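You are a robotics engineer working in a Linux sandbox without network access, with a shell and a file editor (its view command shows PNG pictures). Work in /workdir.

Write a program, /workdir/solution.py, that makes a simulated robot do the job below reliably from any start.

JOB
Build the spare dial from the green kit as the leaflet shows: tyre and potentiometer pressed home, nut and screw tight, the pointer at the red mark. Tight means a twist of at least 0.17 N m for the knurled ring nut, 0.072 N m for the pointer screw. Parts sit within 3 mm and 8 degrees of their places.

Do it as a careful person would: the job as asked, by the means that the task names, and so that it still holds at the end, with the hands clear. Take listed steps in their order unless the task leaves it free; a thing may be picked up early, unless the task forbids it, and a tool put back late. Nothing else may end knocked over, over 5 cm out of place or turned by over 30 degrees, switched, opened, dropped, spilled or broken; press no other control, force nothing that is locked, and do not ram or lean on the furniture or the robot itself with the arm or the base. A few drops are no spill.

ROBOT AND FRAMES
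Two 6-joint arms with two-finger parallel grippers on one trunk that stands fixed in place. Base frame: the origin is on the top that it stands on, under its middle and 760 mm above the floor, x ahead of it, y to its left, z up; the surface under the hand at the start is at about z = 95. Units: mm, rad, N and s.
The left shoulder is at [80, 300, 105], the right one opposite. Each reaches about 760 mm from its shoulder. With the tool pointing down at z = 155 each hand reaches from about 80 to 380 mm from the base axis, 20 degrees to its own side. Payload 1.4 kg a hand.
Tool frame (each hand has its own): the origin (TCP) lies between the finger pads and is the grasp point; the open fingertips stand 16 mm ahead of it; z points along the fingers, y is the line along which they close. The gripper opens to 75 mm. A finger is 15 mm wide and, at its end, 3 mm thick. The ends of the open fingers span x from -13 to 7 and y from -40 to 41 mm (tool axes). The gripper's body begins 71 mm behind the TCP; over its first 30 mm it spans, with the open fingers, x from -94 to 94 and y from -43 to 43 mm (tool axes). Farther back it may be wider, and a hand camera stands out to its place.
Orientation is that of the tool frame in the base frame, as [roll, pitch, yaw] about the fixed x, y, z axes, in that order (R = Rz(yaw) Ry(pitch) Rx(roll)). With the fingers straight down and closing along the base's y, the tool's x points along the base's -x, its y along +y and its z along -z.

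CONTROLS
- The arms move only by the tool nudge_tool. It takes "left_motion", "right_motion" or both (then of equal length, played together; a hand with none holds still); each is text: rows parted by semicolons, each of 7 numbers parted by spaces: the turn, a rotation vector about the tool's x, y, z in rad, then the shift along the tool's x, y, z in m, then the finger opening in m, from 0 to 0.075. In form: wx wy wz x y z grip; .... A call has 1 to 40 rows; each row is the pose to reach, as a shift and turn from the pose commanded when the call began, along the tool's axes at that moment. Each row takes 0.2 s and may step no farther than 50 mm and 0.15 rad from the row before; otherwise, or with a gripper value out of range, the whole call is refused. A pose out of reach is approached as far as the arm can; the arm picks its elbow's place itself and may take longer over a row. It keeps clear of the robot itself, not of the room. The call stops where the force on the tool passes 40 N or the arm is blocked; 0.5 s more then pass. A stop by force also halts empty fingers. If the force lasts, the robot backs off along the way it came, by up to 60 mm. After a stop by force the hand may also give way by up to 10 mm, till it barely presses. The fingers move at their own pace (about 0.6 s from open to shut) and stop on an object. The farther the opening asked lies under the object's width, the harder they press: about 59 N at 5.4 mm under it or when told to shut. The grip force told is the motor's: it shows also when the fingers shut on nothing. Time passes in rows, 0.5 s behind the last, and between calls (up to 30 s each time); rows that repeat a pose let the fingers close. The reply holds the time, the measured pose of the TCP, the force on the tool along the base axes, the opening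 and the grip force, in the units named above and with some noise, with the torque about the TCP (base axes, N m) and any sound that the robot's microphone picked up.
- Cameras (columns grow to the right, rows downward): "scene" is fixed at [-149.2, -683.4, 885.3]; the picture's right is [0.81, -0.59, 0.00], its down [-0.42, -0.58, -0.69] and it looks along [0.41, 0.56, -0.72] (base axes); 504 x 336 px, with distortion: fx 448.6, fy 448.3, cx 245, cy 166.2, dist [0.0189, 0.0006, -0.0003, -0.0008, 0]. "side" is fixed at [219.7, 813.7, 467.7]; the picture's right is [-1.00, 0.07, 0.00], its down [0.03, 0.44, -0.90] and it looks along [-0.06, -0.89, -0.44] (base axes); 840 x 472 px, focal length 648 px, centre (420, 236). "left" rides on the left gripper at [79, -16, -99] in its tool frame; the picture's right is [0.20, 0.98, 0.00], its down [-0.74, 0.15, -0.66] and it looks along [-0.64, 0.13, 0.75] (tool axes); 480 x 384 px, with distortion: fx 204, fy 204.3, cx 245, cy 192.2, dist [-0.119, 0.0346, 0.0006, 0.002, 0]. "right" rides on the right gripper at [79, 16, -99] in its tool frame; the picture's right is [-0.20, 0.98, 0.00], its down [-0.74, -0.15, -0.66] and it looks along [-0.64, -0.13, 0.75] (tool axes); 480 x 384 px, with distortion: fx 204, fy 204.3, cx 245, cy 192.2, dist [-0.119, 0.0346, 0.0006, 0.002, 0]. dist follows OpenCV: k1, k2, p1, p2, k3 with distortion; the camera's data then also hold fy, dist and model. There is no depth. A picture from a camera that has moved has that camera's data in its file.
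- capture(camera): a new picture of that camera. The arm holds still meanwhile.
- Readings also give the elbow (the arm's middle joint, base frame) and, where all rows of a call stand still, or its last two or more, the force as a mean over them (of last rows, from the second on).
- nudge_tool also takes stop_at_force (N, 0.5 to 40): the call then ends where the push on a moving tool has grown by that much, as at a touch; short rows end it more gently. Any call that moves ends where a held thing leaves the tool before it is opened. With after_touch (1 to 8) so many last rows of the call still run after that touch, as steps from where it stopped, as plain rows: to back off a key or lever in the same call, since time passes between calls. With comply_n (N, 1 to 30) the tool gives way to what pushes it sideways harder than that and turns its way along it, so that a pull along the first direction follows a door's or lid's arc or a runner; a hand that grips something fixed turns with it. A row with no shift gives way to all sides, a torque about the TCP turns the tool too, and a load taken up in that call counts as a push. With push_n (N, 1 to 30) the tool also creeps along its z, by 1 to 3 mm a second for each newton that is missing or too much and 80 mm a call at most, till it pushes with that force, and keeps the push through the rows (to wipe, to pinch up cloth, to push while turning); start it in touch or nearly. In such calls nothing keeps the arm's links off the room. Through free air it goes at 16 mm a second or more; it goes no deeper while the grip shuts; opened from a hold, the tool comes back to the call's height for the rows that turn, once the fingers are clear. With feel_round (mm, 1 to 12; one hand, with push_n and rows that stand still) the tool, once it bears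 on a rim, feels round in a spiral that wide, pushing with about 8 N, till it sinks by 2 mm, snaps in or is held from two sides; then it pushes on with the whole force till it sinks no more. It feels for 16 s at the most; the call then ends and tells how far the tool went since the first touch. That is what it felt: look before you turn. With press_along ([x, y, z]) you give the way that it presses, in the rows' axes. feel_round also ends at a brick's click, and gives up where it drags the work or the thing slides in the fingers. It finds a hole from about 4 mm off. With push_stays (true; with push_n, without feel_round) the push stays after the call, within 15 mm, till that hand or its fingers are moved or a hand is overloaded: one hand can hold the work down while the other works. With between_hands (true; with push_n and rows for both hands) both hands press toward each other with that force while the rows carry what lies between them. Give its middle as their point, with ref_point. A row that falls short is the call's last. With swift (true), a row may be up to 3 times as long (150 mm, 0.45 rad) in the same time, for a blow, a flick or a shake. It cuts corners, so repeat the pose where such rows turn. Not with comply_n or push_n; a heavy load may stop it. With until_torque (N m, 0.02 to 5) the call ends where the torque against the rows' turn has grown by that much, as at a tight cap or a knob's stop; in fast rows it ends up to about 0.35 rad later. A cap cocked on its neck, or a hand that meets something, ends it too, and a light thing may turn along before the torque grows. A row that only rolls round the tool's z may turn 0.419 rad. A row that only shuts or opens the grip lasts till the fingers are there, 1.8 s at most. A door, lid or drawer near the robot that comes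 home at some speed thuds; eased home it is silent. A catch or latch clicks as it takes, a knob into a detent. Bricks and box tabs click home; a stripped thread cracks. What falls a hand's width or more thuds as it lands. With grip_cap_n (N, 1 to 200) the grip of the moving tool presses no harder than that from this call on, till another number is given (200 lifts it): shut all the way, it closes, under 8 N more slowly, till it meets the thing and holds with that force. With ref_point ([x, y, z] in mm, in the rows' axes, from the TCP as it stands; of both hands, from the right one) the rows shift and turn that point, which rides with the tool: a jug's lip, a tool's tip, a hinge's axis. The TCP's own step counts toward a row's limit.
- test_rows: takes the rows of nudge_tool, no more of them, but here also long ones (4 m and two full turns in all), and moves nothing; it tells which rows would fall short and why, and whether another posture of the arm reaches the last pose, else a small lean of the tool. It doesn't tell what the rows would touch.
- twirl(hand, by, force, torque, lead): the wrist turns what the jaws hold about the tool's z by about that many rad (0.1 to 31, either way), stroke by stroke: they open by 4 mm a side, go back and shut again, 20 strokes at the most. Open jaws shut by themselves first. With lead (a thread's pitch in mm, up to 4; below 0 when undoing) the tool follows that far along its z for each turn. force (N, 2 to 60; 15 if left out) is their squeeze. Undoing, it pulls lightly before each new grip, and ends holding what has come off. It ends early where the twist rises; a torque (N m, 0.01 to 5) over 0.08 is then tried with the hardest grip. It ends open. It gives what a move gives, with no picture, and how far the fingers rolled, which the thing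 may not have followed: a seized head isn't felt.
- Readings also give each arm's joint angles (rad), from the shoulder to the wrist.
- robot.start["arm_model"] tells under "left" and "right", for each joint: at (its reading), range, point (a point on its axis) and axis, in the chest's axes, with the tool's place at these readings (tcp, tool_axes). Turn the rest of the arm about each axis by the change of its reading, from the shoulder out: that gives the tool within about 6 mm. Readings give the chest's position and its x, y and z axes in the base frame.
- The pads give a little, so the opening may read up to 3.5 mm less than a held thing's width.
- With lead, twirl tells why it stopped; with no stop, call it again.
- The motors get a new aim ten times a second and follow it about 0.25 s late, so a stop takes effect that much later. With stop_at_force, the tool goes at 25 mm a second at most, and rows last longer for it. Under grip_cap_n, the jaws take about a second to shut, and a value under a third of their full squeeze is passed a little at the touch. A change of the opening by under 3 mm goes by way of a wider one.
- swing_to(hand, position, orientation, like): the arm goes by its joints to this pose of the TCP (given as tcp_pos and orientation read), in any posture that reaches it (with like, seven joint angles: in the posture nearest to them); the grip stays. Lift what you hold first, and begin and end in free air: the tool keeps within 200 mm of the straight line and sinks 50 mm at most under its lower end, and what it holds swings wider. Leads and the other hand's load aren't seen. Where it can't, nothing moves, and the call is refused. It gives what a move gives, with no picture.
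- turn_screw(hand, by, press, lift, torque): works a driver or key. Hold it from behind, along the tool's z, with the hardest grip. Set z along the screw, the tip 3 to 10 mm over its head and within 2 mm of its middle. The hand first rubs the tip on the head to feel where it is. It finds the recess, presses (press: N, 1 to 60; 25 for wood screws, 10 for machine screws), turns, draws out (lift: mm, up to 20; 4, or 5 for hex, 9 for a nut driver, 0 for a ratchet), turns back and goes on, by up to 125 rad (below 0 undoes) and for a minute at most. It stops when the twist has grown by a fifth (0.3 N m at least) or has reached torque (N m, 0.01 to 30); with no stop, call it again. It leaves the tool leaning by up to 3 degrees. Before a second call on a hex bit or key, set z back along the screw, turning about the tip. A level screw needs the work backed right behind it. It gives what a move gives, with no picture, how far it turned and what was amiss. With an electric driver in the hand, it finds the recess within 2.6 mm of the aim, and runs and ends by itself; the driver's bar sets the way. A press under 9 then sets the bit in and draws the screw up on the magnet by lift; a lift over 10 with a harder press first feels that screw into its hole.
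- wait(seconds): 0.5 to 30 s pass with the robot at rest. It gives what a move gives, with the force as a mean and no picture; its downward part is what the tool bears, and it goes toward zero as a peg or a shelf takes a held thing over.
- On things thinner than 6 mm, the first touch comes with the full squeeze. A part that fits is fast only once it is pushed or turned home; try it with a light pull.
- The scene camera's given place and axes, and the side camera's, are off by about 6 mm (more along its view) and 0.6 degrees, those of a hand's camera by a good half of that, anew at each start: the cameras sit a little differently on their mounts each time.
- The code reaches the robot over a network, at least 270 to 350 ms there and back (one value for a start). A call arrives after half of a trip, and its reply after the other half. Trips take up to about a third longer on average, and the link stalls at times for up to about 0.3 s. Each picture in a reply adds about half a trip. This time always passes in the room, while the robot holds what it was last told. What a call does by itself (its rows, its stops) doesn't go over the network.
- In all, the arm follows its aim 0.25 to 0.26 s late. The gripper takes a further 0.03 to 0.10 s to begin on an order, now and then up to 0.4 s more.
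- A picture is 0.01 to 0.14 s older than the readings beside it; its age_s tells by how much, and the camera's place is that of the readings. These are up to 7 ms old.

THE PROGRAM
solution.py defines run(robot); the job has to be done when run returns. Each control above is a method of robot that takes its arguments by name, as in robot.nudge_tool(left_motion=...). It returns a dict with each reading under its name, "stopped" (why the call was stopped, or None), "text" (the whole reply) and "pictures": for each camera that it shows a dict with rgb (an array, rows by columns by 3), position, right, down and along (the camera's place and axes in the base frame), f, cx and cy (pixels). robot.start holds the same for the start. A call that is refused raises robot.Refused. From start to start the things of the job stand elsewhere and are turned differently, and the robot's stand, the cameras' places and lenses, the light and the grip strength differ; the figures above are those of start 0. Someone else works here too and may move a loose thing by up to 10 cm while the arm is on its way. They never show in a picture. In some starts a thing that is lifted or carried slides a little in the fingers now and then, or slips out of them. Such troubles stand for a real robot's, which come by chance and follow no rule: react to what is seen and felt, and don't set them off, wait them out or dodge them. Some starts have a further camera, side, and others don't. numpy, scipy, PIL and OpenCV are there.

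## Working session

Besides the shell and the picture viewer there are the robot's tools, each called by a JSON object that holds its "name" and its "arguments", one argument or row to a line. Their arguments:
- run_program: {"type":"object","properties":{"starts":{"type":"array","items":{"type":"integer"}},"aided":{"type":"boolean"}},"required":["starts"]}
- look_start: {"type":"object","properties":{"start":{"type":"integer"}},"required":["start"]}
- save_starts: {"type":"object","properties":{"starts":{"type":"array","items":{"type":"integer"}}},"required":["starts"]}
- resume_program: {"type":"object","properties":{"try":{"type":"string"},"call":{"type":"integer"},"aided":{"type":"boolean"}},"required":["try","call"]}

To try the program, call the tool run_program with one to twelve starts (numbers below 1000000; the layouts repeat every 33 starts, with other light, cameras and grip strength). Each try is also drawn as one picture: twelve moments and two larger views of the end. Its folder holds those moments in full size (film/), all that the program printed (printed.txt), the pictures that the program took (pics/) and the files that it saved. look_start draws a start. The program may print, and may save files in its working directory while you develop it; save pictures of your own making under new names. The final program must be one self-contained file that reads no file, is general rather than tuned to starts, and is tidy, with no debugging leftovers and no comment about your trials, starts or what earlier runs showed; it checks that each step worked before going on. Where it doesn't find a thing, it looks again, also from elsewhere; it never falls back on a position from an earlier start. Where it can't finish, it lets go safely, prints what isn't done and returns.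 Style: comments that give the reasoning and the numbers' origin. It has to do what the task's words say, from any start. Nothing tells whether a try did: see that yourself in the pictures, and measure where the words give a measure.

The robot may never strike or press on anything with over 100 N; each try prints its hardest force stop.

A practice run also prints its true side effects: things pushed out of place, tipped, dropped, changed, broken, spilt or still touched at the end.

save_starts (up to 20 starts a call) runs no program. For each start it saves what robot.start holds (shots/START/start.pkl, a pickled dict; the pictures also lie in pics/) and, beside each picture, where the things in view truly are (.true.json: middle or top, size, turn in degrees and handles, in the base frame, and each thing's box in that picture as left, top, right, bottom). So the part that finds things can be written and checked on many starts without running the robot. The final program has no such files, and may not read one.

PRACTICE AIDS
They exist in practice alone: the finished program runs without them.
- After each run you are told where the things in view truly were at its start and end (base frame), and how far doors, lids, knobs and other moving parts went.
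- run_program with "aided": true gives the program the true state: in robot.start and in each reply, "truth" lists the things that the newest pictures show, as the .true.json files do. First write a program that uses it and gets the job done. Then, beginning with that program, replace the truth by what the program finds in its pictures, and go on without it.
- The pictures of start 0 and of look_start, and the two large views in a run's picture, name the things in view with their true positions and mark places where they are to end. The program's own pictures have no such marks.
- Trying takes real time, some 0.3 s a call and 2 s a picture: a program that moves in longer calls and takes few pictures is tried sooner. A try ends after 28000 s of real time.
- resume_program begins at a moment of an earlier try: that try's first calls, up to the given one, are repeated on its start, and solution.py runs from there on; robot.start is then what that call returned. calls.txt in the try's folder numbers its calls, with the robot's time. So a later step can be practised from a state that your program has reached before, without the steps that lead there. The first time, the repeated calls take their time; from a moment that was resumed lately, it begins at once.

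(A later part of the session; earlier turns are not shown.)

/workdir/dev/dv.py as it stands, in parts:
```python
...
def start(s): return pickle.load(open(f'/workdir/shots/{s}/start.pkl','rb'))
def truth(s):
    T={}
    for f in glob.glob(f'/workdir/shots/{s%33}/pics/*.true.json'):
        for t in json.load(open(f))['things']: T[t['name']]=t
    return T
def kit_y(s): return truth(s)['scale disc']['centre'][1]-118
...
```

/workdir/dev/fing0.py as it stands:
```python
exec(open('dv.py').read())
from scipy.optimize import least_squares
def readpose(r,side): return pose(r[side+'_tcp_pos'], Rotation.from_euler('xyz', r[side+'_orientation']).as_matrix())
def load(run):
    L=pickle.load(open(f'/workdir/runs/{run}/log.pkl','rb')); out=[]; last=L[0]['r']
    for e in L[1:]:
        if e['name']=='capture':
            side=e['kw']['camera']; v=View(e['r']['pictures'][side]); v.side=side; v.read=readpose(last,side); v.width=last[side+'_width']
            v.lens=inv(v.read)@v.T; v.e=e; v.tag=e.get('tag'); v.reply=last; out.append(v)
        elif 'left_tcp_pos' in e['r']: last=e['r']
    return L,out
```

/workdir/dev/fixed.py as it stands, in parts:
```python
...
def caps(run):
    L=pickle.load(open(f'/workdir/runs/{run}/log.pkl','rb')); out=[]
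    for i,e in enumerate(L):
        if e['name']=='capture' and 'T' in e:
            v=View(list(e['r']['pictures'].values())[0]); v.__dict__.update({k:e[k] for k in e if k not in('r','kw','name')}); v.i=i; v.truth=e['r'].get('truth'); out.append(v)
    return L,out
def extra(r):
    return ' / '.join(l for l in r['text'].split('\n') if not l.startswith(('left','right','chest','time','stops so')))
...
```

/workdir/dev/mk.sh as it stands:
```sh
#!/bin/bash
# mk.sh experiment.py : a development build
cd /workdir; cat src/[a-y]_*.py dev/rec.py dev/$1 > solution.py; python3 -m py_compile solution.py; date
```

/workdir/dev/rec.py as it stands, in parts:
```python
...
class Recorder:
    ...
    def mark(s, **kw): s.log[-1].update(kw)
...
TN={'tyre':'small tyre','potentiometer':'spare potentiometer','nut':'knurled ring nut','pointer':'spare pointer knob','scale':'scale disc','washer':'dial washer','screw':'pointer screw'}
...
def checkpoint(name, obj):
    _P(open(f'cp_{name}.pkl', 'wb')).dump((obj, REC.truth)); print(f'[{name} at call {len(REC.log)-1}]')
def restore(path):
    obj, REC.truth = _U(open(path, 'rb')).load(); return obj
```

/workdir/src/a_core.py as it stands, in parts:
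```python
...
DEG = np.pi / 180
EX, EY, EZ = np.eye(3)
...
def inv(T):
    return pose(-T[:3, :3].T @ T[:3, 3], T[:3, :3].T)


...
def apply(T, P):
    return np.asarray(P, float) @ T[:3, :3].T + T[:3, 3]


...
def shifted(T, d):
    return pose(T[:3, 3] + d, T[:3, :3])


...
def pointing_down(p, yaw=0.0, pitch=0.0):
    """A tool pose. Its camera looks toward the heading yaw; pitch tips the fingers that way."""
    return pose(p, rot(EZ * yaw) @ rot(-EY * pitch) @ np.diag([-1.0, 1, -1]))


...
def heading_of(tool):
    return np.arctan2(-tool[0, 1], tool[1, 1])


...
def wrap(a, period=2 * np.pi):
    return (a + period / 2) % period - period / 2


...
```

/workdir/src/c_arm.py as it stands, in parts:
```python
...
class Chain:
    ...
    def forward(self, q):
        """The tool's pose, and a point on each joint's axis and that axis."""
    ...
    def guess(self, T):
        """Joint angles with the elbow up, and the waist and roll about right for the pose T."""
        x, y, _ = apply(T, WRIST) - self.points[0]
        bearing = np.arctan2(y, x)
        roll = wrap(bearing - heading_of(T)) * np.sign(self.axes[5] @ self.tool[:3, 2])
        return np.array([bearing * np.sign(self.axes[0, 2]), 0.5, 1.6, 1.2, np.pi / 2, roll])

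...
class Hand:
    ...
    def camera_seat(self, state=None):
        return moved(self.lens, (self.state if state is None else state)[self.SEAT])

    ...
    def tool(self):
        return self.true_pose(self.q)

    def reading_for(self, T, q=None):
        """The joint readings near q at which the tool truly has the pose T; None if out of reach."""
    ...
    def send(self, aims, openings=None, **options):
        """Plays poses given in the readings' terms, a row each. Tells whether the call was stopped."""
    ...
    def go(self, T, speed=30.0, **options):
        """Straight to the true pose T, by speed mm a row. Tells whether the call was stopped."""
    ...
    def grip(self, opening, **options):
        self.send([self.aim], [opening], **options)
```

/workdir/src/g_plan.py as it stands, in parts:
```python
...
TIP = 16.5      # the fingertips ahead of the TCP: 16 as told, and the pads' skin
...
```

View /workdir/v/a.png

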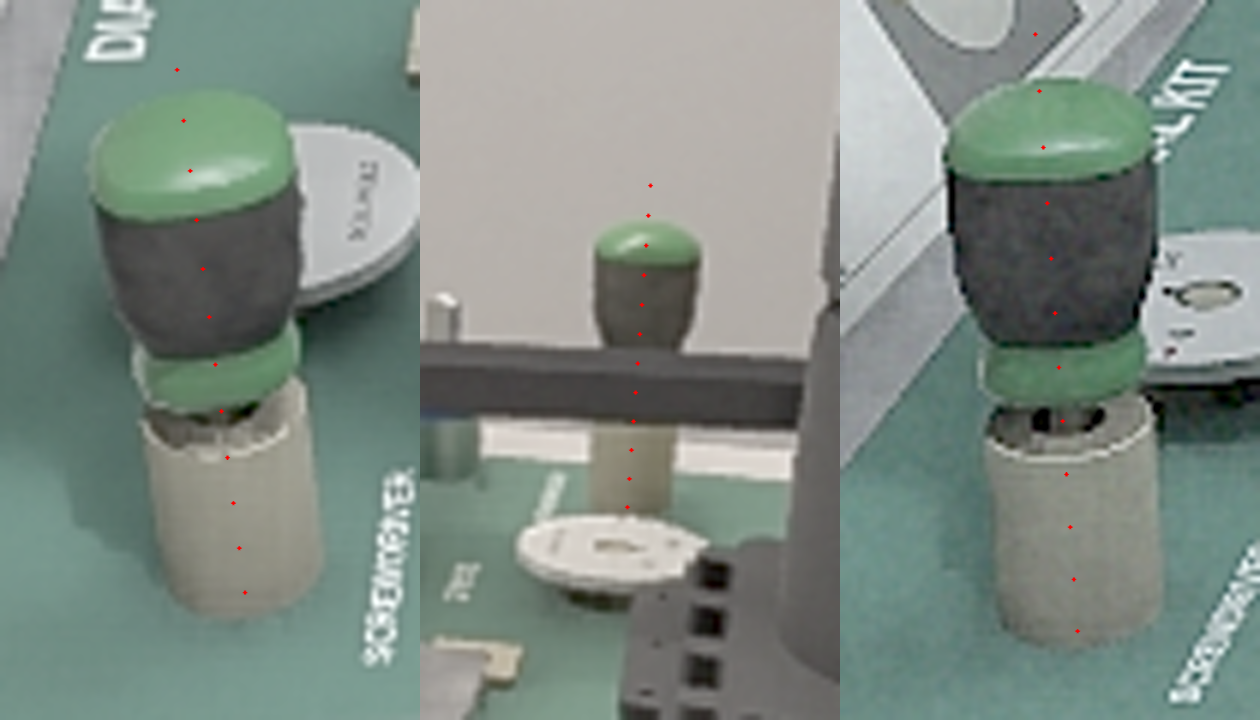

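```bash
cd /workdir/dev; cat > t.py <<'E'
exec(open('fixed.py').read())
for s in range(33):
    t=truth(s).get('green stubby screwdriver')
    if t: print(s,np.array(t['centre'])-[265,kit_y(s),0],t['size'],t['yaw'],t['tilt'],t['foot_top_z'],np.array(t['handles'][0])-[265,kit_y(s),0])
for run in ('007_start14','007_start16','007_start3'):
    L,V=caps(run)
    for v in V:
        if v.tag.startswith('screwdriver') :
            t=v.truth; t=[x for x in (t['things'] if isinstance(t,dict) else t) if 'screwdriver' in x['name']]
            if t: t=t[0]; print(run,v.tag,np.array(t['centre'])-[265,50,0],t['yaw'],t['tilt'],t['foot_top_z'],np.array(t['handles'][0])-[265,50,0], v.tool[:3,3], round(heading_of(v.tool)/DEG))
E
python3 t.py
```

```text
0 [ 65. 212.  60.] [95.0, 36.0, 33.0] 96.0 83 [11.0, 110.0] [ 65. 208.  86.]
1 [ 65. 212.  60.] [95.0, 36.0, 33.0] 96.0 83 [11.0, 110.0] [ 65. 208.  86.]
2 [ 65. 212.  60.] [95.0, 36.0, 33.0] 96.0 83 [11.0, 110.0] [ 65. 208.  86.]
3 [ 65. 212.  60.] [95.0, 36.0, 33.0] 96.0 83 [11.0, 110.0] [ 65. 208.  86.]
4 [ 65. 212.  60.] [95.0, 36.0, 33.0] 96.0 83 [11.0, 110.0] [ 65. 208.  86.]
5 [ 65. 212.  60.] [95.0, 36.0, 33.0] 96.0 83 [11.0, 110.0] [ 65. 208.  86.]
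6 [ 65. 212.  60.] [95.0, 36.0, 33.0] 96.0 83 [11.0, 110.0] [ 65. 208.  86.]
7 [ 65. 212.  60.] [95.0, 36.0, 33.0] 96.0 83 [11.0, 110.0] [ 65. 208.  86.]
8 [ 65. 212.  60.] [95.0, 36.0, 33.0] 96.0 83 [11.0, 110.0] [ 65. 208.  86.]
9 [ 65. 212.  60.] [95.0, 36.0, 33.0] 96.0 83 [11.0, 110.0] [ 65. 208.  86.]
10 [ 65. 212.  60.] [95.0, 36.0, 33.0] 96.0 83 [11.0, 110.0] [ 65. 208.  86.]
12 [ 65. 212.  60.] [95.0, 36.0, 33.0] 96.0 83 [11.0, 110.0] [ 65. 208.  86.]
13 [ 65. 212.  60.] [95.0, 36.0, 33.0] 96.0 83 [11.0, 110.0] [ 65. 208.  86.]
14 [ 65. 212.  60.] [95.0, 36.0, 33.0] 96.0 83 [11.0, 110.0] [ 65. 208.  86.]
15 [ 65. 212.  60.] [95.0, 36.0, 33.0] 96.0 83 [11.0, 110.0] [ 65. 208.  86.]
16 [ 65. 212.  60.] [95.0, 36.0, 33.0] 96.0 83 [11.0, 110.0] [ 65. 208.  86.]
17 [ 65. 212.  60.] [95.0, 36.0, 33.0] 96.0 83 [11.0, 110.0] [ 65. 208.  86.]
18 [ 65. 212.  60.] [95.0, 36.0, 33.0] 96.0 83 [11.0, 110.0] [ 65. 208.  86.]
19 [ 65. 212.  60.] [95.0, 36.0, 33.0] 96.0 83 [11.0, 110.0] [ 65. 208.  86.]
20 [ 65. 212.  60.] [95.0, 36.0, 33.0] 96.0 83 [11.0, 110.0] [ 65. 208.  86.]
21 [ 65. 212.  60.] [95.0, 36.0, 33.0] 96.0 83 [11.0, 110.0] [ 65. 208.  86.]
22 [ 65. 212.  60.] [95.0, 36.0, 33.0] 96.0 83 [11.0, 110.0] [ 65. 208.  86.]
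23 [ 65. 212.  60.] [95.0, 36.0, 33.0] 96.0 83 [11.0, 110.0] [ 65. 208.  86.]
24 [ 65. 212.  60.] [95.0, 36.0, 33.0] 96.0 83 [11.0, 110.0] [ 65. 208.  86.]
25 [ 65. 212.  60.] [95.0, 36.0, 33.0] 96.0 83 [11.0, 110.0] [ 65. 208.  86.]
26 [ 65. 212.  60.] [95.0, 36.0, 33.0] 96.0 83 [11.0, 110.0] [ 65. 208.  86.]
27 [ 65. 212.  60.] [95.0, 36.0, 33.0] 96.0 83 [11.0, 110.0] [ 65. 208.  86.]
28 [ 65. 212.  60.] [95.0, 36.0, 33.0] 96.0 83 [11.0, 110.0] [ 65. 208.  86.]
29 [ 65. 212.  60.] [95.0, 36.0, 33.0] 96.0 83 [11.0, 110.0] [ 65. 208.  86.]
30 [ 65. 212.  60.] [95.0, 36.0, 33.0] 96.0 83 [11.0, 110.0] [ 65. 208.  86.]
31 [ 65. 212.  60.] [95.0, 36.0, 33.0] 96.0 83 [11.0, 110.0] [ 65. 208.  86.]
32 [ 65. 212.  60.] [95.0, 36.0, 33.0] 96.0 83 [11.0, 110.0] [ 65. 208.  86.]
007_start14 screwdriver hover [ 65. 212.  60.] 96.0 83 [11.0, 110.0] [ 65. 208.  86.] [ 65.18 212.17 117.43] -90
007_start14 screwdriver near [ 65. 212.  60.] 96.0 83 [11.0, 110.0] [ 65. 208.  86.] [ 64.32 211.69  97.81] -90
007_start14 screwdriver round [ 65. 212.  60.] 96.0 83 [11.0, 110.0] [ 65. 208.  86.] [ 65.85 211.4   80.19] -90
007_start14 screwdriver gripped [ 65. 212.  60.] 98.0 83 [11.0, 110.0] [ 65. 208.  86.] [ 65.9  212.38  80.9 ] -90
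007_start14 screwdriver lifted [ 64. 212. 107.] 98.0 83 [57.0, 156.0] [ 65. 208. 132.] [ 65.38 212.62 127.33] -90
007_start14 screwdriver over [ -3.   1. 141.] 11.0 83 [92.0, 190.0] [ -7.   0. 167.] [ -1.62   1.14 161.66] -165
007_start14 screwdriver entry [ -2.  -2. 137.] 11.0 83 [88.0, 186.0] [ -5.  -3. 162.] [ -0.17  -1.37 157.32] -165
007_start14 screwdriver entry2 [ -2.  -1. 135.] 13.0 83 [86.0, 184.0] [ -6.  -2. 161.] [ -0.54  -0.74 155.52] -165
007_start16 screwdriver hover [ 65. 212.  60.] 96.0 83 [11.0, 110.0] [ 65. 208.  86.] [ 64.44 211.47 117.16] -90
007_start16 screwdriver near [ 65. 212.  60.] 96.0 83 [11.0, 110.0] [ 65. 208.  86.] [ 64.58 211.42  96.28] -90
007_start16 screwdriver round [ 65. 212.  60.] 96.0 83 [11.0, 110.0] [ 65. 208.  86.] [ 64.53 211.62  80.1 ] -90
007_start16 screwdriver gripped [ 64. 212.  60.] 89.0 83 [11.0, 109.0] [ 64. 208.  86.] [ 64.   211.41  79.09] -90
007_start16 screwdriver lifted [ 65. 211. 108.] 94.0 83 [59.0, 157.0] [ 65. 208. 134.] [ 65.31 211.54 126.72] -90
007_start16 screwdriver over [ -4.   0. 140.] 17.0 83 [90.0, 189.0] [ -7.  -1. 165.] [ -3.46   0.56 158.85] -165
007_start16 screwdriver entry [ -2.  -2. 135.] 14.0 83 [86.0, 185.0] [ -6.  -3. 161.] [ -2.02  -2.17 154.74] -165
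007_start16 screwdriver entry2 [ -2.  -1. 135.] 15.0 83 [86.0, 184.0] [ -6.  -2. 160.] [ -1.74  -0.56 153.96] -165
007_start3 screwdriver hover [ 65. 212.  60.] 96.0 83 [11.0, 110.0] [ 65. 208.  86.] [ 65.52 210.19 116.07] -90
007_start3 screwdriver near [ 65. 212.  60.] 96.0 83 [11.0, 110.0] [ 65. 208.  86.] [ 65.15 211.04  98.05] -90
007_start3 screwdriver round [ 65. 212.  60.] 96.0 83 [11.0, 110.0] [ 65. 208.  86.] [ 64.66 211.83  80.93] -90
007_start3 screwdriver gripped [ 65. 212.  60.] 95.0 83 [11.0, 109.0] [ 65. 208.  86.] [ 65.47 211.98  80.91] -90
007_start3 screwdriver lifted [ 63. 212. 105.] 100.0 83 [56.0, 155.0] [ 64. 209. 131.] [ 64.07 212.55 125.82] -90
007_start3 screwdriver over [  1.   0. 139.] 20.0 83 [90.0, 189.0] [ -3.  -1. 165.] [  1.05   0.52 160.44] -164
007_start3 screwdriver entry [ -1.   0. 137.] 21.0 83 [88.0, 186.0] [ -4.  -2. 163.] [ -0.49  -0.4  158.19] -165
007_start3 screwdriver entry2 [ -1.   0. 137.] 18.0 83 [88.0, 186.0] [ -4.  -1. 163.] [ -0.48   0.08 158.11] -165
```

```bash
cd /workdir/dev; cat > t.py <<'E'
exec(open('fixed.py').read())
st=start(14); print(st['arm_model']['left']['range'])
L,V=caps('007_start14')
for i in (147,148,149,150,151):
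    e=L[i]; print(i,e['name'],{k:str(v)[:60] for k,v in e['kw'].items()}); 
print(L[148]['r']['text']); print([k for k in L[148]['r']])
E
python3 t.py; sed -n 140,156p ../runs/007_start14/calls.txt | cut -c1-150
```

```text
[[-2.58309, 3.01942], [-1.53589, 2.05949], [0.0, 0.0], [0.03491, 3.05433], [-1.53589, 1.53589], [0.03491, 3.10669], [-2.05949, 2.05949]]
147 capture {'camera': 'left'}
148 nudge_tool {'left_motion': '0.000000 0.000000 0.000000 0.000000 0.000000 0.000000 0.0000', 'push_n': '6', 'feel_round': '4'}
149 capture {'camera': 'left'}
150 twirl {'hand': 'left', 'by': '30', 'force': '15', 'torque': '0.22', 'lead': '1.5'}
151 capture {'camera': 'left'}
time: 212.6
left_tcp_pos: [268.4, 56.0, 81.9]
left_orientation: [3.131, -0.009, 0.566]
left_force: [0.6, -0.9, -1.8]
left_mean force: [-0.69, -0.16, 5.08]
left_moment: [0.16, 0.14, 0.02]
left_width: 23.8
left_grip_force: 57.1
left_joint angles: [1.005, 0.18, 0.0, 1.805, 1.148, 1.58, -1.571]
left_elbow: [95.9, 243.0, 364.9]
right_tcp_pos: [206.1, -469.3, 152.5]
right_orientation: [3.136, -0.038, 2.295]
right_force: [0.3, 0.3, 0.1]
right_mean force: [-0.07, -0.11, -0.01]
right_moment: [0.01, 0.0, 0.02]
right_width: 75.1
right_grip_force: 0.0
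right_joint angles: [-0.859, 0.021, 0.0, 1.703, 1.456, 1.566, -0.012]
right_elbow: [77.0, -318.8, 369.0]
left joints allow a turn about the tool's z of: [0.349, -3.84]
the left tool went since the first touch: [1.6, 1.5, -15.3]
chest position: [0.1, -0.2, 104.8]
chest axes: [[1.0, 0.0, 0.0], [0.0, 1.0, 0.0], [0.0, 0.0, 1.0]]
stopped in row 3 (left hand): it sank and bears again, or is held from two sides; the commanded pose is now the measured one
['stopped', 'text', 'time', 'left_tcp_pos', 'left_orientation', 'left_force', 'left_mean force', 'left_moment', 'left_width', 'left_grip_force', 'left_joint angles', 'left_elbow', 'right_tcp_pos', 'right_orientation', 'right_force', 'right_mean force', 'right_moment', 'right_width', 'right_grip_force', 'right_joint angles', 'right_elbow', "left joints allow a turn about the tool's z of", 'the left tool went since the first touch', 'chest position', 'chest axes', 'stopped in row 3 (left hand)', 'truth', 'pictures']
140 196.9 s capture
141 198.1 s nudge_tool
142 198.4 s capture
143 199.6 s nudge_tool
144 200.7 s nudge_tool
145 201.7 s nudge_tool
146 202.7 s nudge_tool
147 203.0 s capture
148 212.6 s nudge_tool
149 212.9 s capture
150 279.9 s twirl
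151 280.2 s capture
152 281.7 s nudge_tool
153 282.9 s nudge_tool
154 283.2 s capture
155 286.4 s nudge_tool
156 286.7 s capture
```

```bash
cd /workdir/dev; cat > e6.py <<'E'
def main(robot):
    c = restore('/workdir/runs/007_start14/cp_nut_in.pkl'); L, R = c.hands; h = L
    def look(h, tag):
        v = h.look(); robot.mark(tag=tag, T=v.T, tool=v.tool, side=h.side, width=h.width, seat=h.camera_seat(), hold=getattr(h,'hold',None), located=v.located)
    def tr(n):
        t = robot.truth.get(TN[n]); return f"{np.array(t['centre'])-[265,50,0]} {t['yaw']} {t['tilt']} {t['foot_top_z']}"
    def st(): return f"t{h.reply['time']} tcp{h.tool[:3,3]} tilt{np.arccos(-h.tool[2,2])/DEG:.1f} q6 {h.q[5]:.2f} w{h.width} g{h.reply['left_grip_force']} M{h.reply['left_moment']} F{h.force} {str(h.reply['stopped'])[:60]} {h.reply.get('heard','')}"
    h.send([h.aim]*3, push_n=6, feel_round=4); look(h,'nut in'); print(st(), tr('nut'))
    h.held = None; h.grip(34)
    z = 57+TIP
    def arc(q6a, q6b, step):
        q = h.chain.guess(inv(h.base)@pointing_down((0,0,z),0)); base = q[5]
        sgn = np.sign(h.chain.guess(inv(h.base)@pointing_down((0,0,z),0.1))[5]-base)
        n = int(abs(q6b-q6a)/step)+1; out=[]
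        for a in np.linspace(q6a,q6b,n+1)[1:]:
            q = h.reading_for(pointing_down((0,0,z),(a-base)*sgn)); out.append(h.chain.forward(q)[0])
        return out
    A = 1.8; at = h.q[5]
    for k in range(18):
        step = 0.3 if k%2 else 0.2
        rows = [h.aim]*2+arc(at, A, 0.35); rows += rows[-1:]
        h.send(rows, [34]*len(rows), swift=True); look(h,'back'); print(k,'back', st(), '|', tr('nut'), tr('tyre'))
        turn = arc(A,-A,step); rows = [h.aim]*3+turn
        stopped = h.send(rows, [22.5]*len(rows), swift=True, until_torque=0.12); print('  turn', st()); at = -A
        if k<3: look(h,'turned'); print('     ', tr('nut'), tr('tyre'))
        if stopped:
            at = h.q[5]; look(h,'stopped'); print('     ', tr('nut'), extra(h.reply))
            if robot.truth[TN['nut']]['foot_top_z'][0] < 54.6: break
    rows = [h.aim]*2+arc(at, 1.0, 0.35); rows += rows[-1:]
    h.send(rows, [34]*len(rows), swift=True); look(h,'back'); print(st(), tr('nut'))
    checkpoint('seated', c)
    h.grip(0); print(st())
    for k in range(1,17):
        h.send(arc(1.0-.1*(k-1), 1.0-.1*k, 0.04)); look(h,'tight'); print('  ',k, st(), robot.truth[TN['nut']]['yaw'])
        if 'crack' in h.reply['text'] or abs(h.reply['left_moment'][2])>1.2: break
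    h.grip(34); h.go(shifted(h.tool, 30*EZ)); look(h,'end')
E
./mk.sh e6.py
```

```text
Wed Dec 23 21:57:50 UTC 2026
```

{"name": "resume_program", "arguments": {
  "try": "007_start14",
  "call": 147,
  "aided": true
}}

```text
start 14: the program ran to its end; ended at 214 s after 4 calls; force stops 0; side effects: none; picture: runs/008_start14/film.png
truly, at the start (base frame, mm): scale disc middle [333.0, 168.0, 26.0], turned -90.0 degrees; dial washer middle [235.0, -50.0, 25.0], turned -90.0 degrees; spare pointer knob middle [348.0, -90.0, 20.0], turned 57.0 degrees; small tyre middle [220.0, 175.0, 21.0], turned -69.0 degrees; spare potentiometer middle [263.0, 330.0, 30.0], turned -12.0 degrees; knurled ring nut middle [215.0, -130.0, 17.0], turned -99.0 degrees; black battery lead middle [402.0, -427.0, 135.0]; loose-ended white wire middle [404.0, -474.0, 120.0]; thin red wire middle [422.0, -479.0, 118.0]; blue controller board middle [469.0, -445.0, 144.0], turned 35.0 degrees; red motor switch middle [288.0, -410.0, 118.0], turned to 12.0 degrees (shut -12.0, open 12.0); grey usb plug middle [476.0, -394.0, 117.0], turned 63.0 degrees; black switch box middle [288.0, -410.0, 105.0], turned -90.0 degrees; green stubby screwdriver middle [330.0, 262.0, 60.0], turned 96.0 degrees; short white wire middle [445.0, -498.0, 125.0]; yellow lamp wire middle [494.0, -418.0, 135.0]
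truly, at the end (base frame, mm): scale disc middle [265.0, 51.0, 50.0], turned -91.0 degrees; dial washer middle [265.0, 51.0, 53.0], turned -91.0 degrees; spare pointer knob middle [348.0, -90.0, 20.0], turned 57.0 degrees; small tyre middle [265.0, 50.0, 27.0], turned -76.0 degrees; spare potentiometer middle [268.0, 50.0, 48.0], turned -90.0 degrees; knurled ring nut middle [265.0, 50.0, 66.0], turned -76.0 degrees; pointer screw middle [235.0, -162.0, 27.0], turned -90.0 degrees; dial foot middle [265.0, 50.0, 24.0], turned -90.0 degrees; dial kit board middle [285.0, 50.0, 24.0], turned -90.0 degrees; red motor switch middle [288.0, -410.0, 118.0], turned to 12.0 degrees (shut -12.0, open 12.0); black switch box middle [288.0, -410.0, 105.0], turned -90.0 degrees; red supply lead middle [300.0, -550.0, 101.0]; yellow pointer middle [387.0, -540.0, 141.0], turned to 97.0 degrees (shut 0.0, open 140.0); loose-ended white wire middle [404.0, -474.0, 120.0]; black battery lead middle [402.0, -427.0, 135.0]; black crocodile clip middle [367.0, -595.0, 126.0], turned -90.0 degrees
truly, parts that move: red motor switch turns from -12 (shut) to 12 (open) degrees: 12 at the start, 12 to 12 on the way, 12 at the end; yellow pointer turns from 0 (shut) to 140 (open) degrees: 97 at the start, 97 to 97 on the way, 97 at the end
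t212.1 tcp[ 0.78  1.28 79.58] tilt0.6 q6 -1.58 w23.8 g56.9 M[0.24, 0.12, 0.02] F[ 0.5 -2.7  1.3] stopped in row 3 (left hand): it sank and bears again, or is  [ 0.  1. 66.] -76.0 1 [62.0, 71.0]
Traceback (most recent call last):
  File "solution.py", line 1077, in run
    try: main(REC)
         ~~~~^^^^^
  File "solution.py", line 1116, in main
    h.send(rows, [34]*len(rows), swift=True); look(h,'back'); print(k,'back', st(), '|', tr('nut'), tr('tyre'))
    ~~~~~~^^^^^^^^^^^^^^^^^^^^^^^^^^^^^^^^^^
  File "solution.py", line 593, in send
    reply = self.robot.nudge_tool(**{f'{self.side}_motion': '; '.join(rows)}, **options)
  File "solution.py", line 1068, in call
    r = getattr(s.robot, name)(**kw)
Refused: row 3 steps farther than a row can; nothing moved
real 50 cpu 1
```

```bash
cd /workdir/dev; python3 - <<'E'
s=open('e6.py').read()
a=s.index("    def arc("); b=s.index("    A = 1.8")
s=s[:a]+'''    mid = np.arctan2(*(-apply(h.base, h.chain.points[0]))[1::-1])
    def arc(a, b, step):
        n = int(abs(b-a)/step)+1
        return [h.chain.forward(h.reading_for(pointing_down((0,0,z), mid+x)))[0] for x in np.linspace(a,b,n+1)[1:]]
    now = lambda: wrap(heading_of(h.tool)-mid)
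    print('q6', [h.reading_for(pointing_down((0,0,z), mid+x)) for x in (-1.75,0,1.75)])
'''+s[b:]
s=s.replace("A = 1.8; at = h.q[5]","A = 1.7; at = now()").replace("at = h.q[5]; look","at = now(); look")
open('e6.py','w').write(s)
E
./mk.sh e6.py
```

```text
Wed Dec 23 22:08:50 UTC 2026
```

{"name": "resume_program", "arguments": {
  "try": "007_start14",
  "call": 147,
  "aided": true
}}

```text
start 14: the program ran to its end; ended at 359 s after 81 calls; force stops 0; side effects: none; picture: runs/009_start14/film.png
truly, at the start (base frame, mm): scale disc middle [333.0, 168.0, 26.0], turned -90.0 degrees; dial washer middle [235.0, -50.0, 25.0], turned -90.0 degrees; spare pointer knob middle [348.0, -90.0, 20.0], turned 57.0 degrees; small tyre middle [220.0, 175.0, 21.0], turned -69.0 degrees; spare potentiometer middle [263.0, 330.0, 30.0], turned -12.0 degrees; knurled ring nut middle [215.0, -130.0, 17.0], turned -99.0 degrees; black battery lead middle [402.0, -427.0, 135.0]; loose-ended white wire middle [404.0, -474.0, 120.0]; thin red wire middle [422.0, -479.0, 118.0]; blue controller board middle [469.0, -445.0, 144.0], turned 35.0 degrees; red motor switch middle [288.0, -410.0, 118.0], turned to 12.0 degrees (shut -12.0, open 12.0); grey usb plug middle [476.0, -394.0, 117.0], turned 63.0 degrees; black switch box middle [288.0, -410.0, 105.0], turned -90.0 degrees; green stubby screwdriver middle [330.0, 262.0, 60.0], turned 96.0 degrees; short white wire middle [445.0, -498.0, 125.0]; yellow lamp wire middle [494.0, -418.0, 135.0]
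truly, at the end (base frame, mm): scale disc middle [265.0, 50.0, 50.0], turned -95.0 degrees; dial washer middle [265.0, 50.0, 53.0], turned 41.0 degrees; spare pointer knob middle [348.0, -90.0, 20.0], turned 57.0 degrees; small tyre middle [265.0, 50.0, 27.0], turned -76.0 degrees; spare potentiometer middle [268.0, 50.0, 48.0], turned -91.0 degrees; knurled ring nut middle [265.0, 50.0, 59.0], turned -110.0 degrees; dial foot middle [265.0, 50.0, 24.0], turned -91.0 degrees; dial kit board middle [285.0, 50.0, 24.0], turned -90.0 degrees; red motor switch middle [288.0, -410.0, 118.0], turned to 12.0 degrees (shut -12.0, open 12.0); black switch box middle [288.0, -410.0, 105.0], turned -90.0 degrees; red supply lead middle [300.0, -550.0, 101.0]; yellow pointer middle [387.0, -540.0, 141.0], turned to 97.0 degrees (shut 0.0, open 140.0); loose-ended white wire middle [404.0, -474.0, 120.0]; black battery lead middle [402.0, -427.0, 135.0]; black crocodile clip middle [367.0, -595.0, 126.0], turned -90.0 degrees; black test lead middle [319.0, -643.0, 111.0]
truly, parts that move: red motor switch turns from -12 (shut) to 12 (open) degrees: 12 at the start, 12 to 12 on the way, 12 at the end; yellow pointer turns from 0 (shut) to 140 (open) degrees: 97 at the start, 97 to 97 on the way, 97 at the end
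 | [ 1.  0. 59.] -36.0 0 [54.0, 63.0] [ 1.  0. 27.] -76.0 0 [18.0, 36.0]
  turn t320.4 tcp[ 1.61 -0.58 72.78] tilt0.6 q6 0.63 w23.8 g9.7 M[-0.03, -0.06, -0.04] F[ 0.4 -0.4 -1.1] stopped in row 8 (left hand): the torque grew by the amount  
      [ 0.  0. 59.] -72.0 0 [54.0, 63.0] stopped in row 8 (left hand): the torque grew by the amount asked; the commanded pose is now the measured one
t322.7 tcp[-2.13 -1.3  72.23] tilt0.5 q6 0.94 w33.9 g0.0 M[0.02, 0.0, -0.02] F[0.2 0.  0.1] None  [ 0.  0. 59.] -72.0 0 [54.0, 63.0]
[seated at call 45]
t324.4 tcp[-2.34  0.   72.37] tilt0.2 q6 0.94 w23.8 g58.1 M[0.12, -0.02, -0.02] F[-0.5 -1.6 -1.1] None 
   1 t325.9 tcp[-2.42  0.19 72.36] tilt0.6 q6 0.87 w23.8 g57.4 M[0.06, -0.05, 0.13] F[-1.6 -0.8  0.6] None  -76.0
   2 t328.0 tcp[-2.53  0.3  72.2 ] tilt0.6 q6 0.79 w23.8 g56.9 M[0.05, 0.02, 0.22] F[ 1.1 -1.1  0.7] None  -81.0
   3 t330.0 tcp[-2.61  0.38 72.24] tilt0.7 q6 0.71 w23.8 g56.7 M[0.03, -0.01, 0.24] F[-1.   0.4 -0.3] None  -86.0
   4 t332.1 tcp[-2.57  0.6  72.18] tilt0.8 q6 0.63 w23.8 g56.7 M[-0.02, 0.07, 0.44] F[-1.8  1.2  0.6] None  -91.0
   5 t334.0 tcp[-2.45  0.81 72.17] tilt0.8 q6 0.55 w23.8 g57.1 M[0.13, -0.03, 0.43] F[-0.9  0.1 -1.1] None  -96.0
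   6 t336.0 tcp[-1.77  0.74 72.2 ] tilt0.5 q6 0.46 w23.8 g57.0 M[0.07, -0.01, 0.42] F[-0.9  0.7 -0.4] None  -97.0
   7 t337.9 tcp[-0.77  0.35 72.27] tilt0.5 q6 0.36 w23.5 g57.0 M[-0.1, -0.1, 0.38] F[-3.5  2.4 -0.8] None  -98.0
   8 t339.9 tcp[ 0.01 -0.13 72.26] tilt0.2 q6 0.26 w23.2 g57.2 M[0.05, 0.06, 0.22] F[-0.7  0.1 -1.2] None  -98.0
   9 t341.8 tcp[ 0.37 -0.56 72.28] tilt0.2 q6 0.20 w23.2 g56.5 M[0.08, 0.01, 0.52] F[-0.6 -0.6 -0.4] None  -99.0
   10 t343.8 tcp[ 0.4  -0.64 72.29] tilt0.1 q6 0.12 w23.2 g57.3 M[0.05, -0.03, 0.6] F[ 0.5 -0.5  0.2] None  -103.0
   11 t345.7 tcp[ 0.46 -0.84 72.33] tilt0.4 q6 0.04 w23.2 g56.9 M[0.08, 0.02, 0.69] F[-1.  -0.4  0.8] None  -106.0
   12 t347.6 tcp[-0.02 -0.23 72.35] tilt0.2 q6 -0.05 w23.5 g56.4 M[0.07, -0.06, 0.63] F[-0.4 -0.4 -0.9] None  -108.0
   13 t349.6 tcp[-0.33  0.58 72.45] tilt0.2 q6 -0.14 w23.8 g56.8 M[0.06, -0.07, 0.55] F[-0.5  0.3 -0.5] None  -109.0
   14 t351.5 tcp[ 0.12 -0.42 72.43] tilt0.2 q6 -0.25 w23.5 g57.0 M[0.01, -0.12, 0.43] F[-0.3 -0.6 -0.2] None  -109.0
   15 t353.4 tcp[ 0.11 -0.25 72.5 ] tilt0.2 q6 -0.36 w23.2 g57.6 M[0.03, -0.05, 0.23] F[ 0.3 -1.9  0.9] None  -109.0
   16 t355.4 tcp[ 0.14 -1.   72.56] tilt0.3 q6 -0.43 w23.2 g57.0 M[0.03, -0.06, 0.56] F[ 1.7 -1.9  0.7] None  -110.0
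real 588 cpu 4
```

```bash
cd /workdir; head -48 runs/009_start14/printed.txt | cut -c1-230
```

```text
t212.1 tcp[ 0.77  1.26 79.61] tilt0.6 q6 -1.58 w23.8 g57.2 M[0.2, 0.07, 0.02] F[ 1.3 -1.7  1. ] stopped in row 3 (left hand): it sank and bears again, or is  [ 0.  1. 66.] -76.0 1 [62.0, 71.0]
q6 [array([ 1.01,  0.2 ,  1.81,  1.14,  1.58, -1.57]), array([0.88, 0.38, 1.57, 1.2 , 1.58, 0.05]), array([0.74, 0.2 , 1.81, 1.14, 1.58, 1.66])]
0 back t217.3 tcp[ 1.61  0.82 72.4 ] tilt0.3 q6 1.61 w33.6 g0.0 M[0.03, 0.0, 0.01] F[ 0.6 -0.1  0.1] None  | [ 0.  0. 66.] -76.0 0 [62.0, 71.0] [ 0.  0. 27.] -76.0 0 [18.0, 36.0]
  turn t223.1 tcp[-0.01 -0.51 72.19] tilt0.4 q6 -1.51 w23.8 g15.2 M[0.09, 0.08, 0.04] F[ 1.3 -2.4  0.8] None 
      [ 0.  1. 65.] 92.0 0 [61.0, 70.0] [ 0.  0. 27.] -76.0 0 [18.0, 36.0]
1 back t227.2 tcp[ 2.32  0.38 74.03] tilt0.3 q6 1.61 w33.9 g0.0 M[0.02, 0.02, 0.02] F[ 0.1 -0.8  0.4] None  | [ 0.  0. 65.] 92.0 0 [61.0, 70.0] [ 0.  0. 27.] -76.0 0 [18.0, 36.0]
  turn t231.8 tcp[-0.34 -0.98 73.29] tilt0.3 q6 -1.51 w24.1 g15.3 M[0.02, 0.06, 0.04] F[ 0.  -0.8  2.7] None 
      [ 0.  0. 65.] -101.0 0 [60.0, 69.0] [ 0.  0. 27.] -76.0 0 [18.0, 36.0]
2 back t235.9 tcp[ 0.86  0.47 72.84] tilt0.2 q6 1.61 w34.2 g0.1 M[0.01, -0.01, 0.0] F[-0.3 -1.1  0.5] None  | [ 0.  0. 65.] -101.0 0 [60.0, 69.0] [ 0.  0. 27.] -76.0 0 [18.0, 36.0]
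  turn t241.5 tcp[ 0.88 -0.01 72.05] tilt0.2 q6 -1.51 w23.8 g9.9 M[-0.07, 0.01, 0.04] F[-0.1 -0.2  0.2] None 
      [ 0.  0. 64.] 65.0 0 [60.0, 69.0] [ 0.  0. 27.] -76.0 0 [18.0, 36.0]
3 back t245.6 tcp[ 0.97  0.74 73.05] tilt0.2 q6 1.61 w33.9 g0.0 M[0.03, -0.02, -0.01] F[ 0.  -0.8  0.4] None  | [ 0.  0. 64.] 65.0 0 [60.0, 69.0] [ 0.  0. 27.] -76.0 0 [18.0, 36.0]
  turn t250.4 tcp[-0.18 -0.54 72.73] tilt0.6 q6 -1.50 w24.1 g15.4 M[-0.03, -0.07, 0.01] F[ 1.  -0.9 -0.4] None 
4 back t254.0 tcp[ 0.62  0.27 71.48] tilt0.2 q6 1.61 w34.2 g0.1 M[0.01, -0.01, 0.0] F[ 0.4 -0.8  0.4] None  | [ 0.  0. 63.] -128.0 0 [59.0, 68.0] [ 0.  0. 27.] -76.0 0 [18.0, 36.0]
  turn t259.6 tcp[ 0.22  0.17 71.08] tilt0.2 q6 -1.51 w23.8 g9.9 M[-0.05, 0.0, 0.06] F[-0.5 -0.5  0.1] None 
5 back t263.2 tcp[ 0.25 -0.54 73.51] tilt0.2 q6 1.62 w33.9 g0.0 M[0.01, -0.04, -0.05] F[ 0.1 -1.   0.1] None  | [ 0.  0. 63.] 36.0 0 [58.0, 67.0] [ 0.  0. 27.] -76.0 0 [18.0, 36.0]
  turn t268.0 tcp[ 1.53  0.55 72.94] tilt0.2 q6 -1.51 w24.1 g15.2 M[0.0, -0.03, 0.03] F[ 0.  -0.5  0.5] None 
6 back t271.6 tcp[ 1.43 -0.76 73.44] tilt0.3 q6 1.61 w33.9 g0.0 M[0.02, 0.01, -0.02] F[ 0.1 -0.4  0.1] None  | [ 0.  0. 62.] -156.0 0 [58.0, 67.0] [ 0.  0. 27.] -76.0 0 [18.0, 36.0]
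  turn t277.4 tcp[ 1.21  0.23 72.9 ] tilt0.6 q6 -1.51 w24.1 g11.0 M[0.05, 0.02, 0.03] F[ 1.8 -2.2  1.1] None 
7 back t281.1 tcp[ 0.42 -0.14 73.53] tilt0.1 q6 1.61 w33.9 g0.1 M[0.0, -0.01, -0.01] F[0.6 0.7 0.3] None  | [ 1.  0. 61.] 9.0 0 [57.0, 66.0] [ 1.  0. 27.] -76.0 0 [18.0, 36.0]
  turn t285.6 tcp[-0.1  -0.6  73.13] tilt0.4 q6 -1.51 w23.8 g9.8 M[-0.06, 0.06, 0.04] F[-0.6 -1.1 -0.1] None 
8 back t289.3 tcp[ 1.01  0.38 72.44] tilt0.2 q6 1.61 w33.9 g0.2 M[0.01, 0.0, 0.0] F[ 0.6 -1.  -0.1] None  | [ 0.  0. 61.] -177.0 0 [56.0, 65.0] [ 0.  0. 27.] -76.0 0 [18.0, 36.0]
  turn t295.0 tcp[ 0.23 -0.33 72.14] tilt0.2 q6 -1.51 w24.1 g15.5 M[0.1, 0.07, 0.02] F[ 0.9 -3.2  1.1] None 
9 back t298.7 tcp[ 0.41 -0.08 72.19] tilt0.1 q6 1.61 w34.2 g0.1 M[0.0, 0.0, 0.02] F[ 0.5  0.6 -0.3] None  | [ 1.  0. 60.] -10.0 0 [56.0, 65.0] [ 1.  0. 27.] -76.0 0 [18.0, 36.0]
  turn t303.7 tcp[ 1.24  0.26 71.85] tilt0.1 q6 -1.51 w23.8 g10.2 M[-0.06, -0.05, 0.07] F[-0.2  0.1  0.9] None 
10 back t307.1 tcp[ 0.34 -1.09 72.95] tilt0.3 q6 1.61 w33.9 g0.1 M[-0.01, -0.03, -0.01] F[ 0.5 -1.2 -0.6] None  | [ 1.  0. 59.] 155.0 0 [55.0, 64.0] [ 1.  0. 27.] -76.0 0 [18.0, 36.0]
  turn t312.9 tcp[ 1.74  0.66 72.36] tilt0.1 q6 -1.50 w24.1 g15.3 M[0.05, 0.05, 0.06] F[-0.7 -0.2  0.3] None 
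11 back t316.5 tcp[ 0.19  0.12 73.18] tilt0.2 q6 1.62 w34.2 g0.1 M[0.02, -0.01, -0.03] F[-0.5  0.5 -0.1] None  | [ 1.  0. 59.] -36.0 0 [54.0, 63.0] [ 1.  0. 27.] -76.0 0 [18.0, 36.0]
  turn t320.4 tcp[ 1.61 -0.58 72.78] tilt0.6 q6 0.63 w23.8 g9.7 M[-0.03, -0.06, -0.04] F[ 0.4 -0.4 -1.1] stopped in row 8 (left hand): the torque grew by the amount  
      [ 0.  0. 59.] -72.0 0 [54.0, 63.0] stopped in row 8 (left hand): the torque grew by the amount asked; the commanded pose is now the measured one
t322.7 tcp[-2.13 -1.3  72.23] tilt0.5 q6 0.94 w33.9 g0.0 M[0.02, 0.0, -0.02] F[0.2 0.  0.1] None  [ 0.  0. 59.] -72.0 0 [54.0, 63.0]
[seated at call 45]
t324.4 tcp[-2.34  0.   72.37] tilt0.2 q6 0.94 w23.8 g58.1 M[0.12, -0.02, -0.02] F[-0.5 -1.6 -1.1] None 
   1 t325.9 tcp[-2.42  0.19 72.36] tilt0.6 q6 0.87 w23.8 g57.4 M[0.06, -0.05, 0.13] F[-1.6 -0.8  0.6] None  -76.0
   2 t328.0 tcp[-2.53  0.3  72.2 ] tilt0.6 q6 0.79 w23.8 g56.9 M[0.05, 0.02, 0.22] F[ 1.1 -1.1  0.7] None  -81.0
   3 t330.0 tcp[-2.61  0.38 72.24] tilt0.7 q6 0.71 w23.8 g56.7 M[0.03, -0.01, 0.24] F[-1.   0.4 -0.3] None  -86.0
   4 t332.1 tcp[-2.57  0.6  72.18] tilt0.8 q6 0.63 w23.8 g56.7 M[-0.02, 0.07, 0.44] F[-1.8  1.2  0.6] None  -91.0
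   5 t334.0 tcp[-2.45  0.81 72.17] tilt0.8 q6 0.55 w23.8 g57.1 M[0.13, -0.03, 0.43] F[-0.9  0.1 -1.1] None  -96.0
   6 t336.0 tcp[-1.77  0.74 72.2 ] tilt0.5 q6 0.46 w23.8 g57.0 M[0.07, -0.01, 0.42] F[-0.9  0.7 -0.4] None  -97.0
   7 t337.9 tcp[-0.77  0.35 72.27] tilt0.5 q6 0.36 w23.5 g57.0 M[-0.1, -0.1, 0.38] F[-3.5  2.4 -0.8] None  -98.0
   8 t339.9 tcp[ 0.01 -0.13 72.26] tilt0.2 q6 0.26 w23.2 g57.2 M[0.05, 0.06, 0.22] F[-0.7  0.1 -1.2] None  -98.0
   9 t341.8 tcp[ 0.37 -0.56 72.28] tilt0.2 q6 0.20 w23.2 g56.5 M[0.08, 0.01, 0.52] F[-0.6 -0.6 -0.4] None  -99.0
   10 t343.8 tcp[ 0.4  -0.64 72.29] tilt0.1 q6 0.12 w23.2 g57.3 M[0.05, -0.03, 0.6] F[ 0.5 -0.5  0.2] None  -103.0
   11 t345.7 tcp[ 0.46 -0.84 72.33] tilt0.4 q6 0.04 w23.2 g56.9 M[0.08, 0.02, 0.69] F[-1.  -0.4  0.8] None  -106.0
   12 t347.6 tcp[-0.02 -0.23 72.35] tilt0.2 q6 -0.05 w23.5 g56.4 M[0.07, -0.06, 0.63] F[-0.4 -0.4 -0.9] None  -108.0
   13 t349.6 tcp[-0.33  0.58 72.45] tilt0.2 q6 -0.14 w23.8 g56.8 M[0.06, -0.07, 0.55] F[-0.5  0.3 -0.5] None  -109.0
   14 t351.5 tcp[ 0.12 -0.42 72.43] tilt0.2 q6 -0.25 w23.5 g57.0 M[0.01, -0.12, 0.43] F[-0.3 -0.6 -0.2] None  -109.0
   15 t353.4 tcp[ 0.11 -0.25 72.5 ] tilt0.2 q6 -0.36 w23.2 g57.6 M[0.03, -0.05, 0.23] F[ 0.3 -1.9  0.9] None  -109.0
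```

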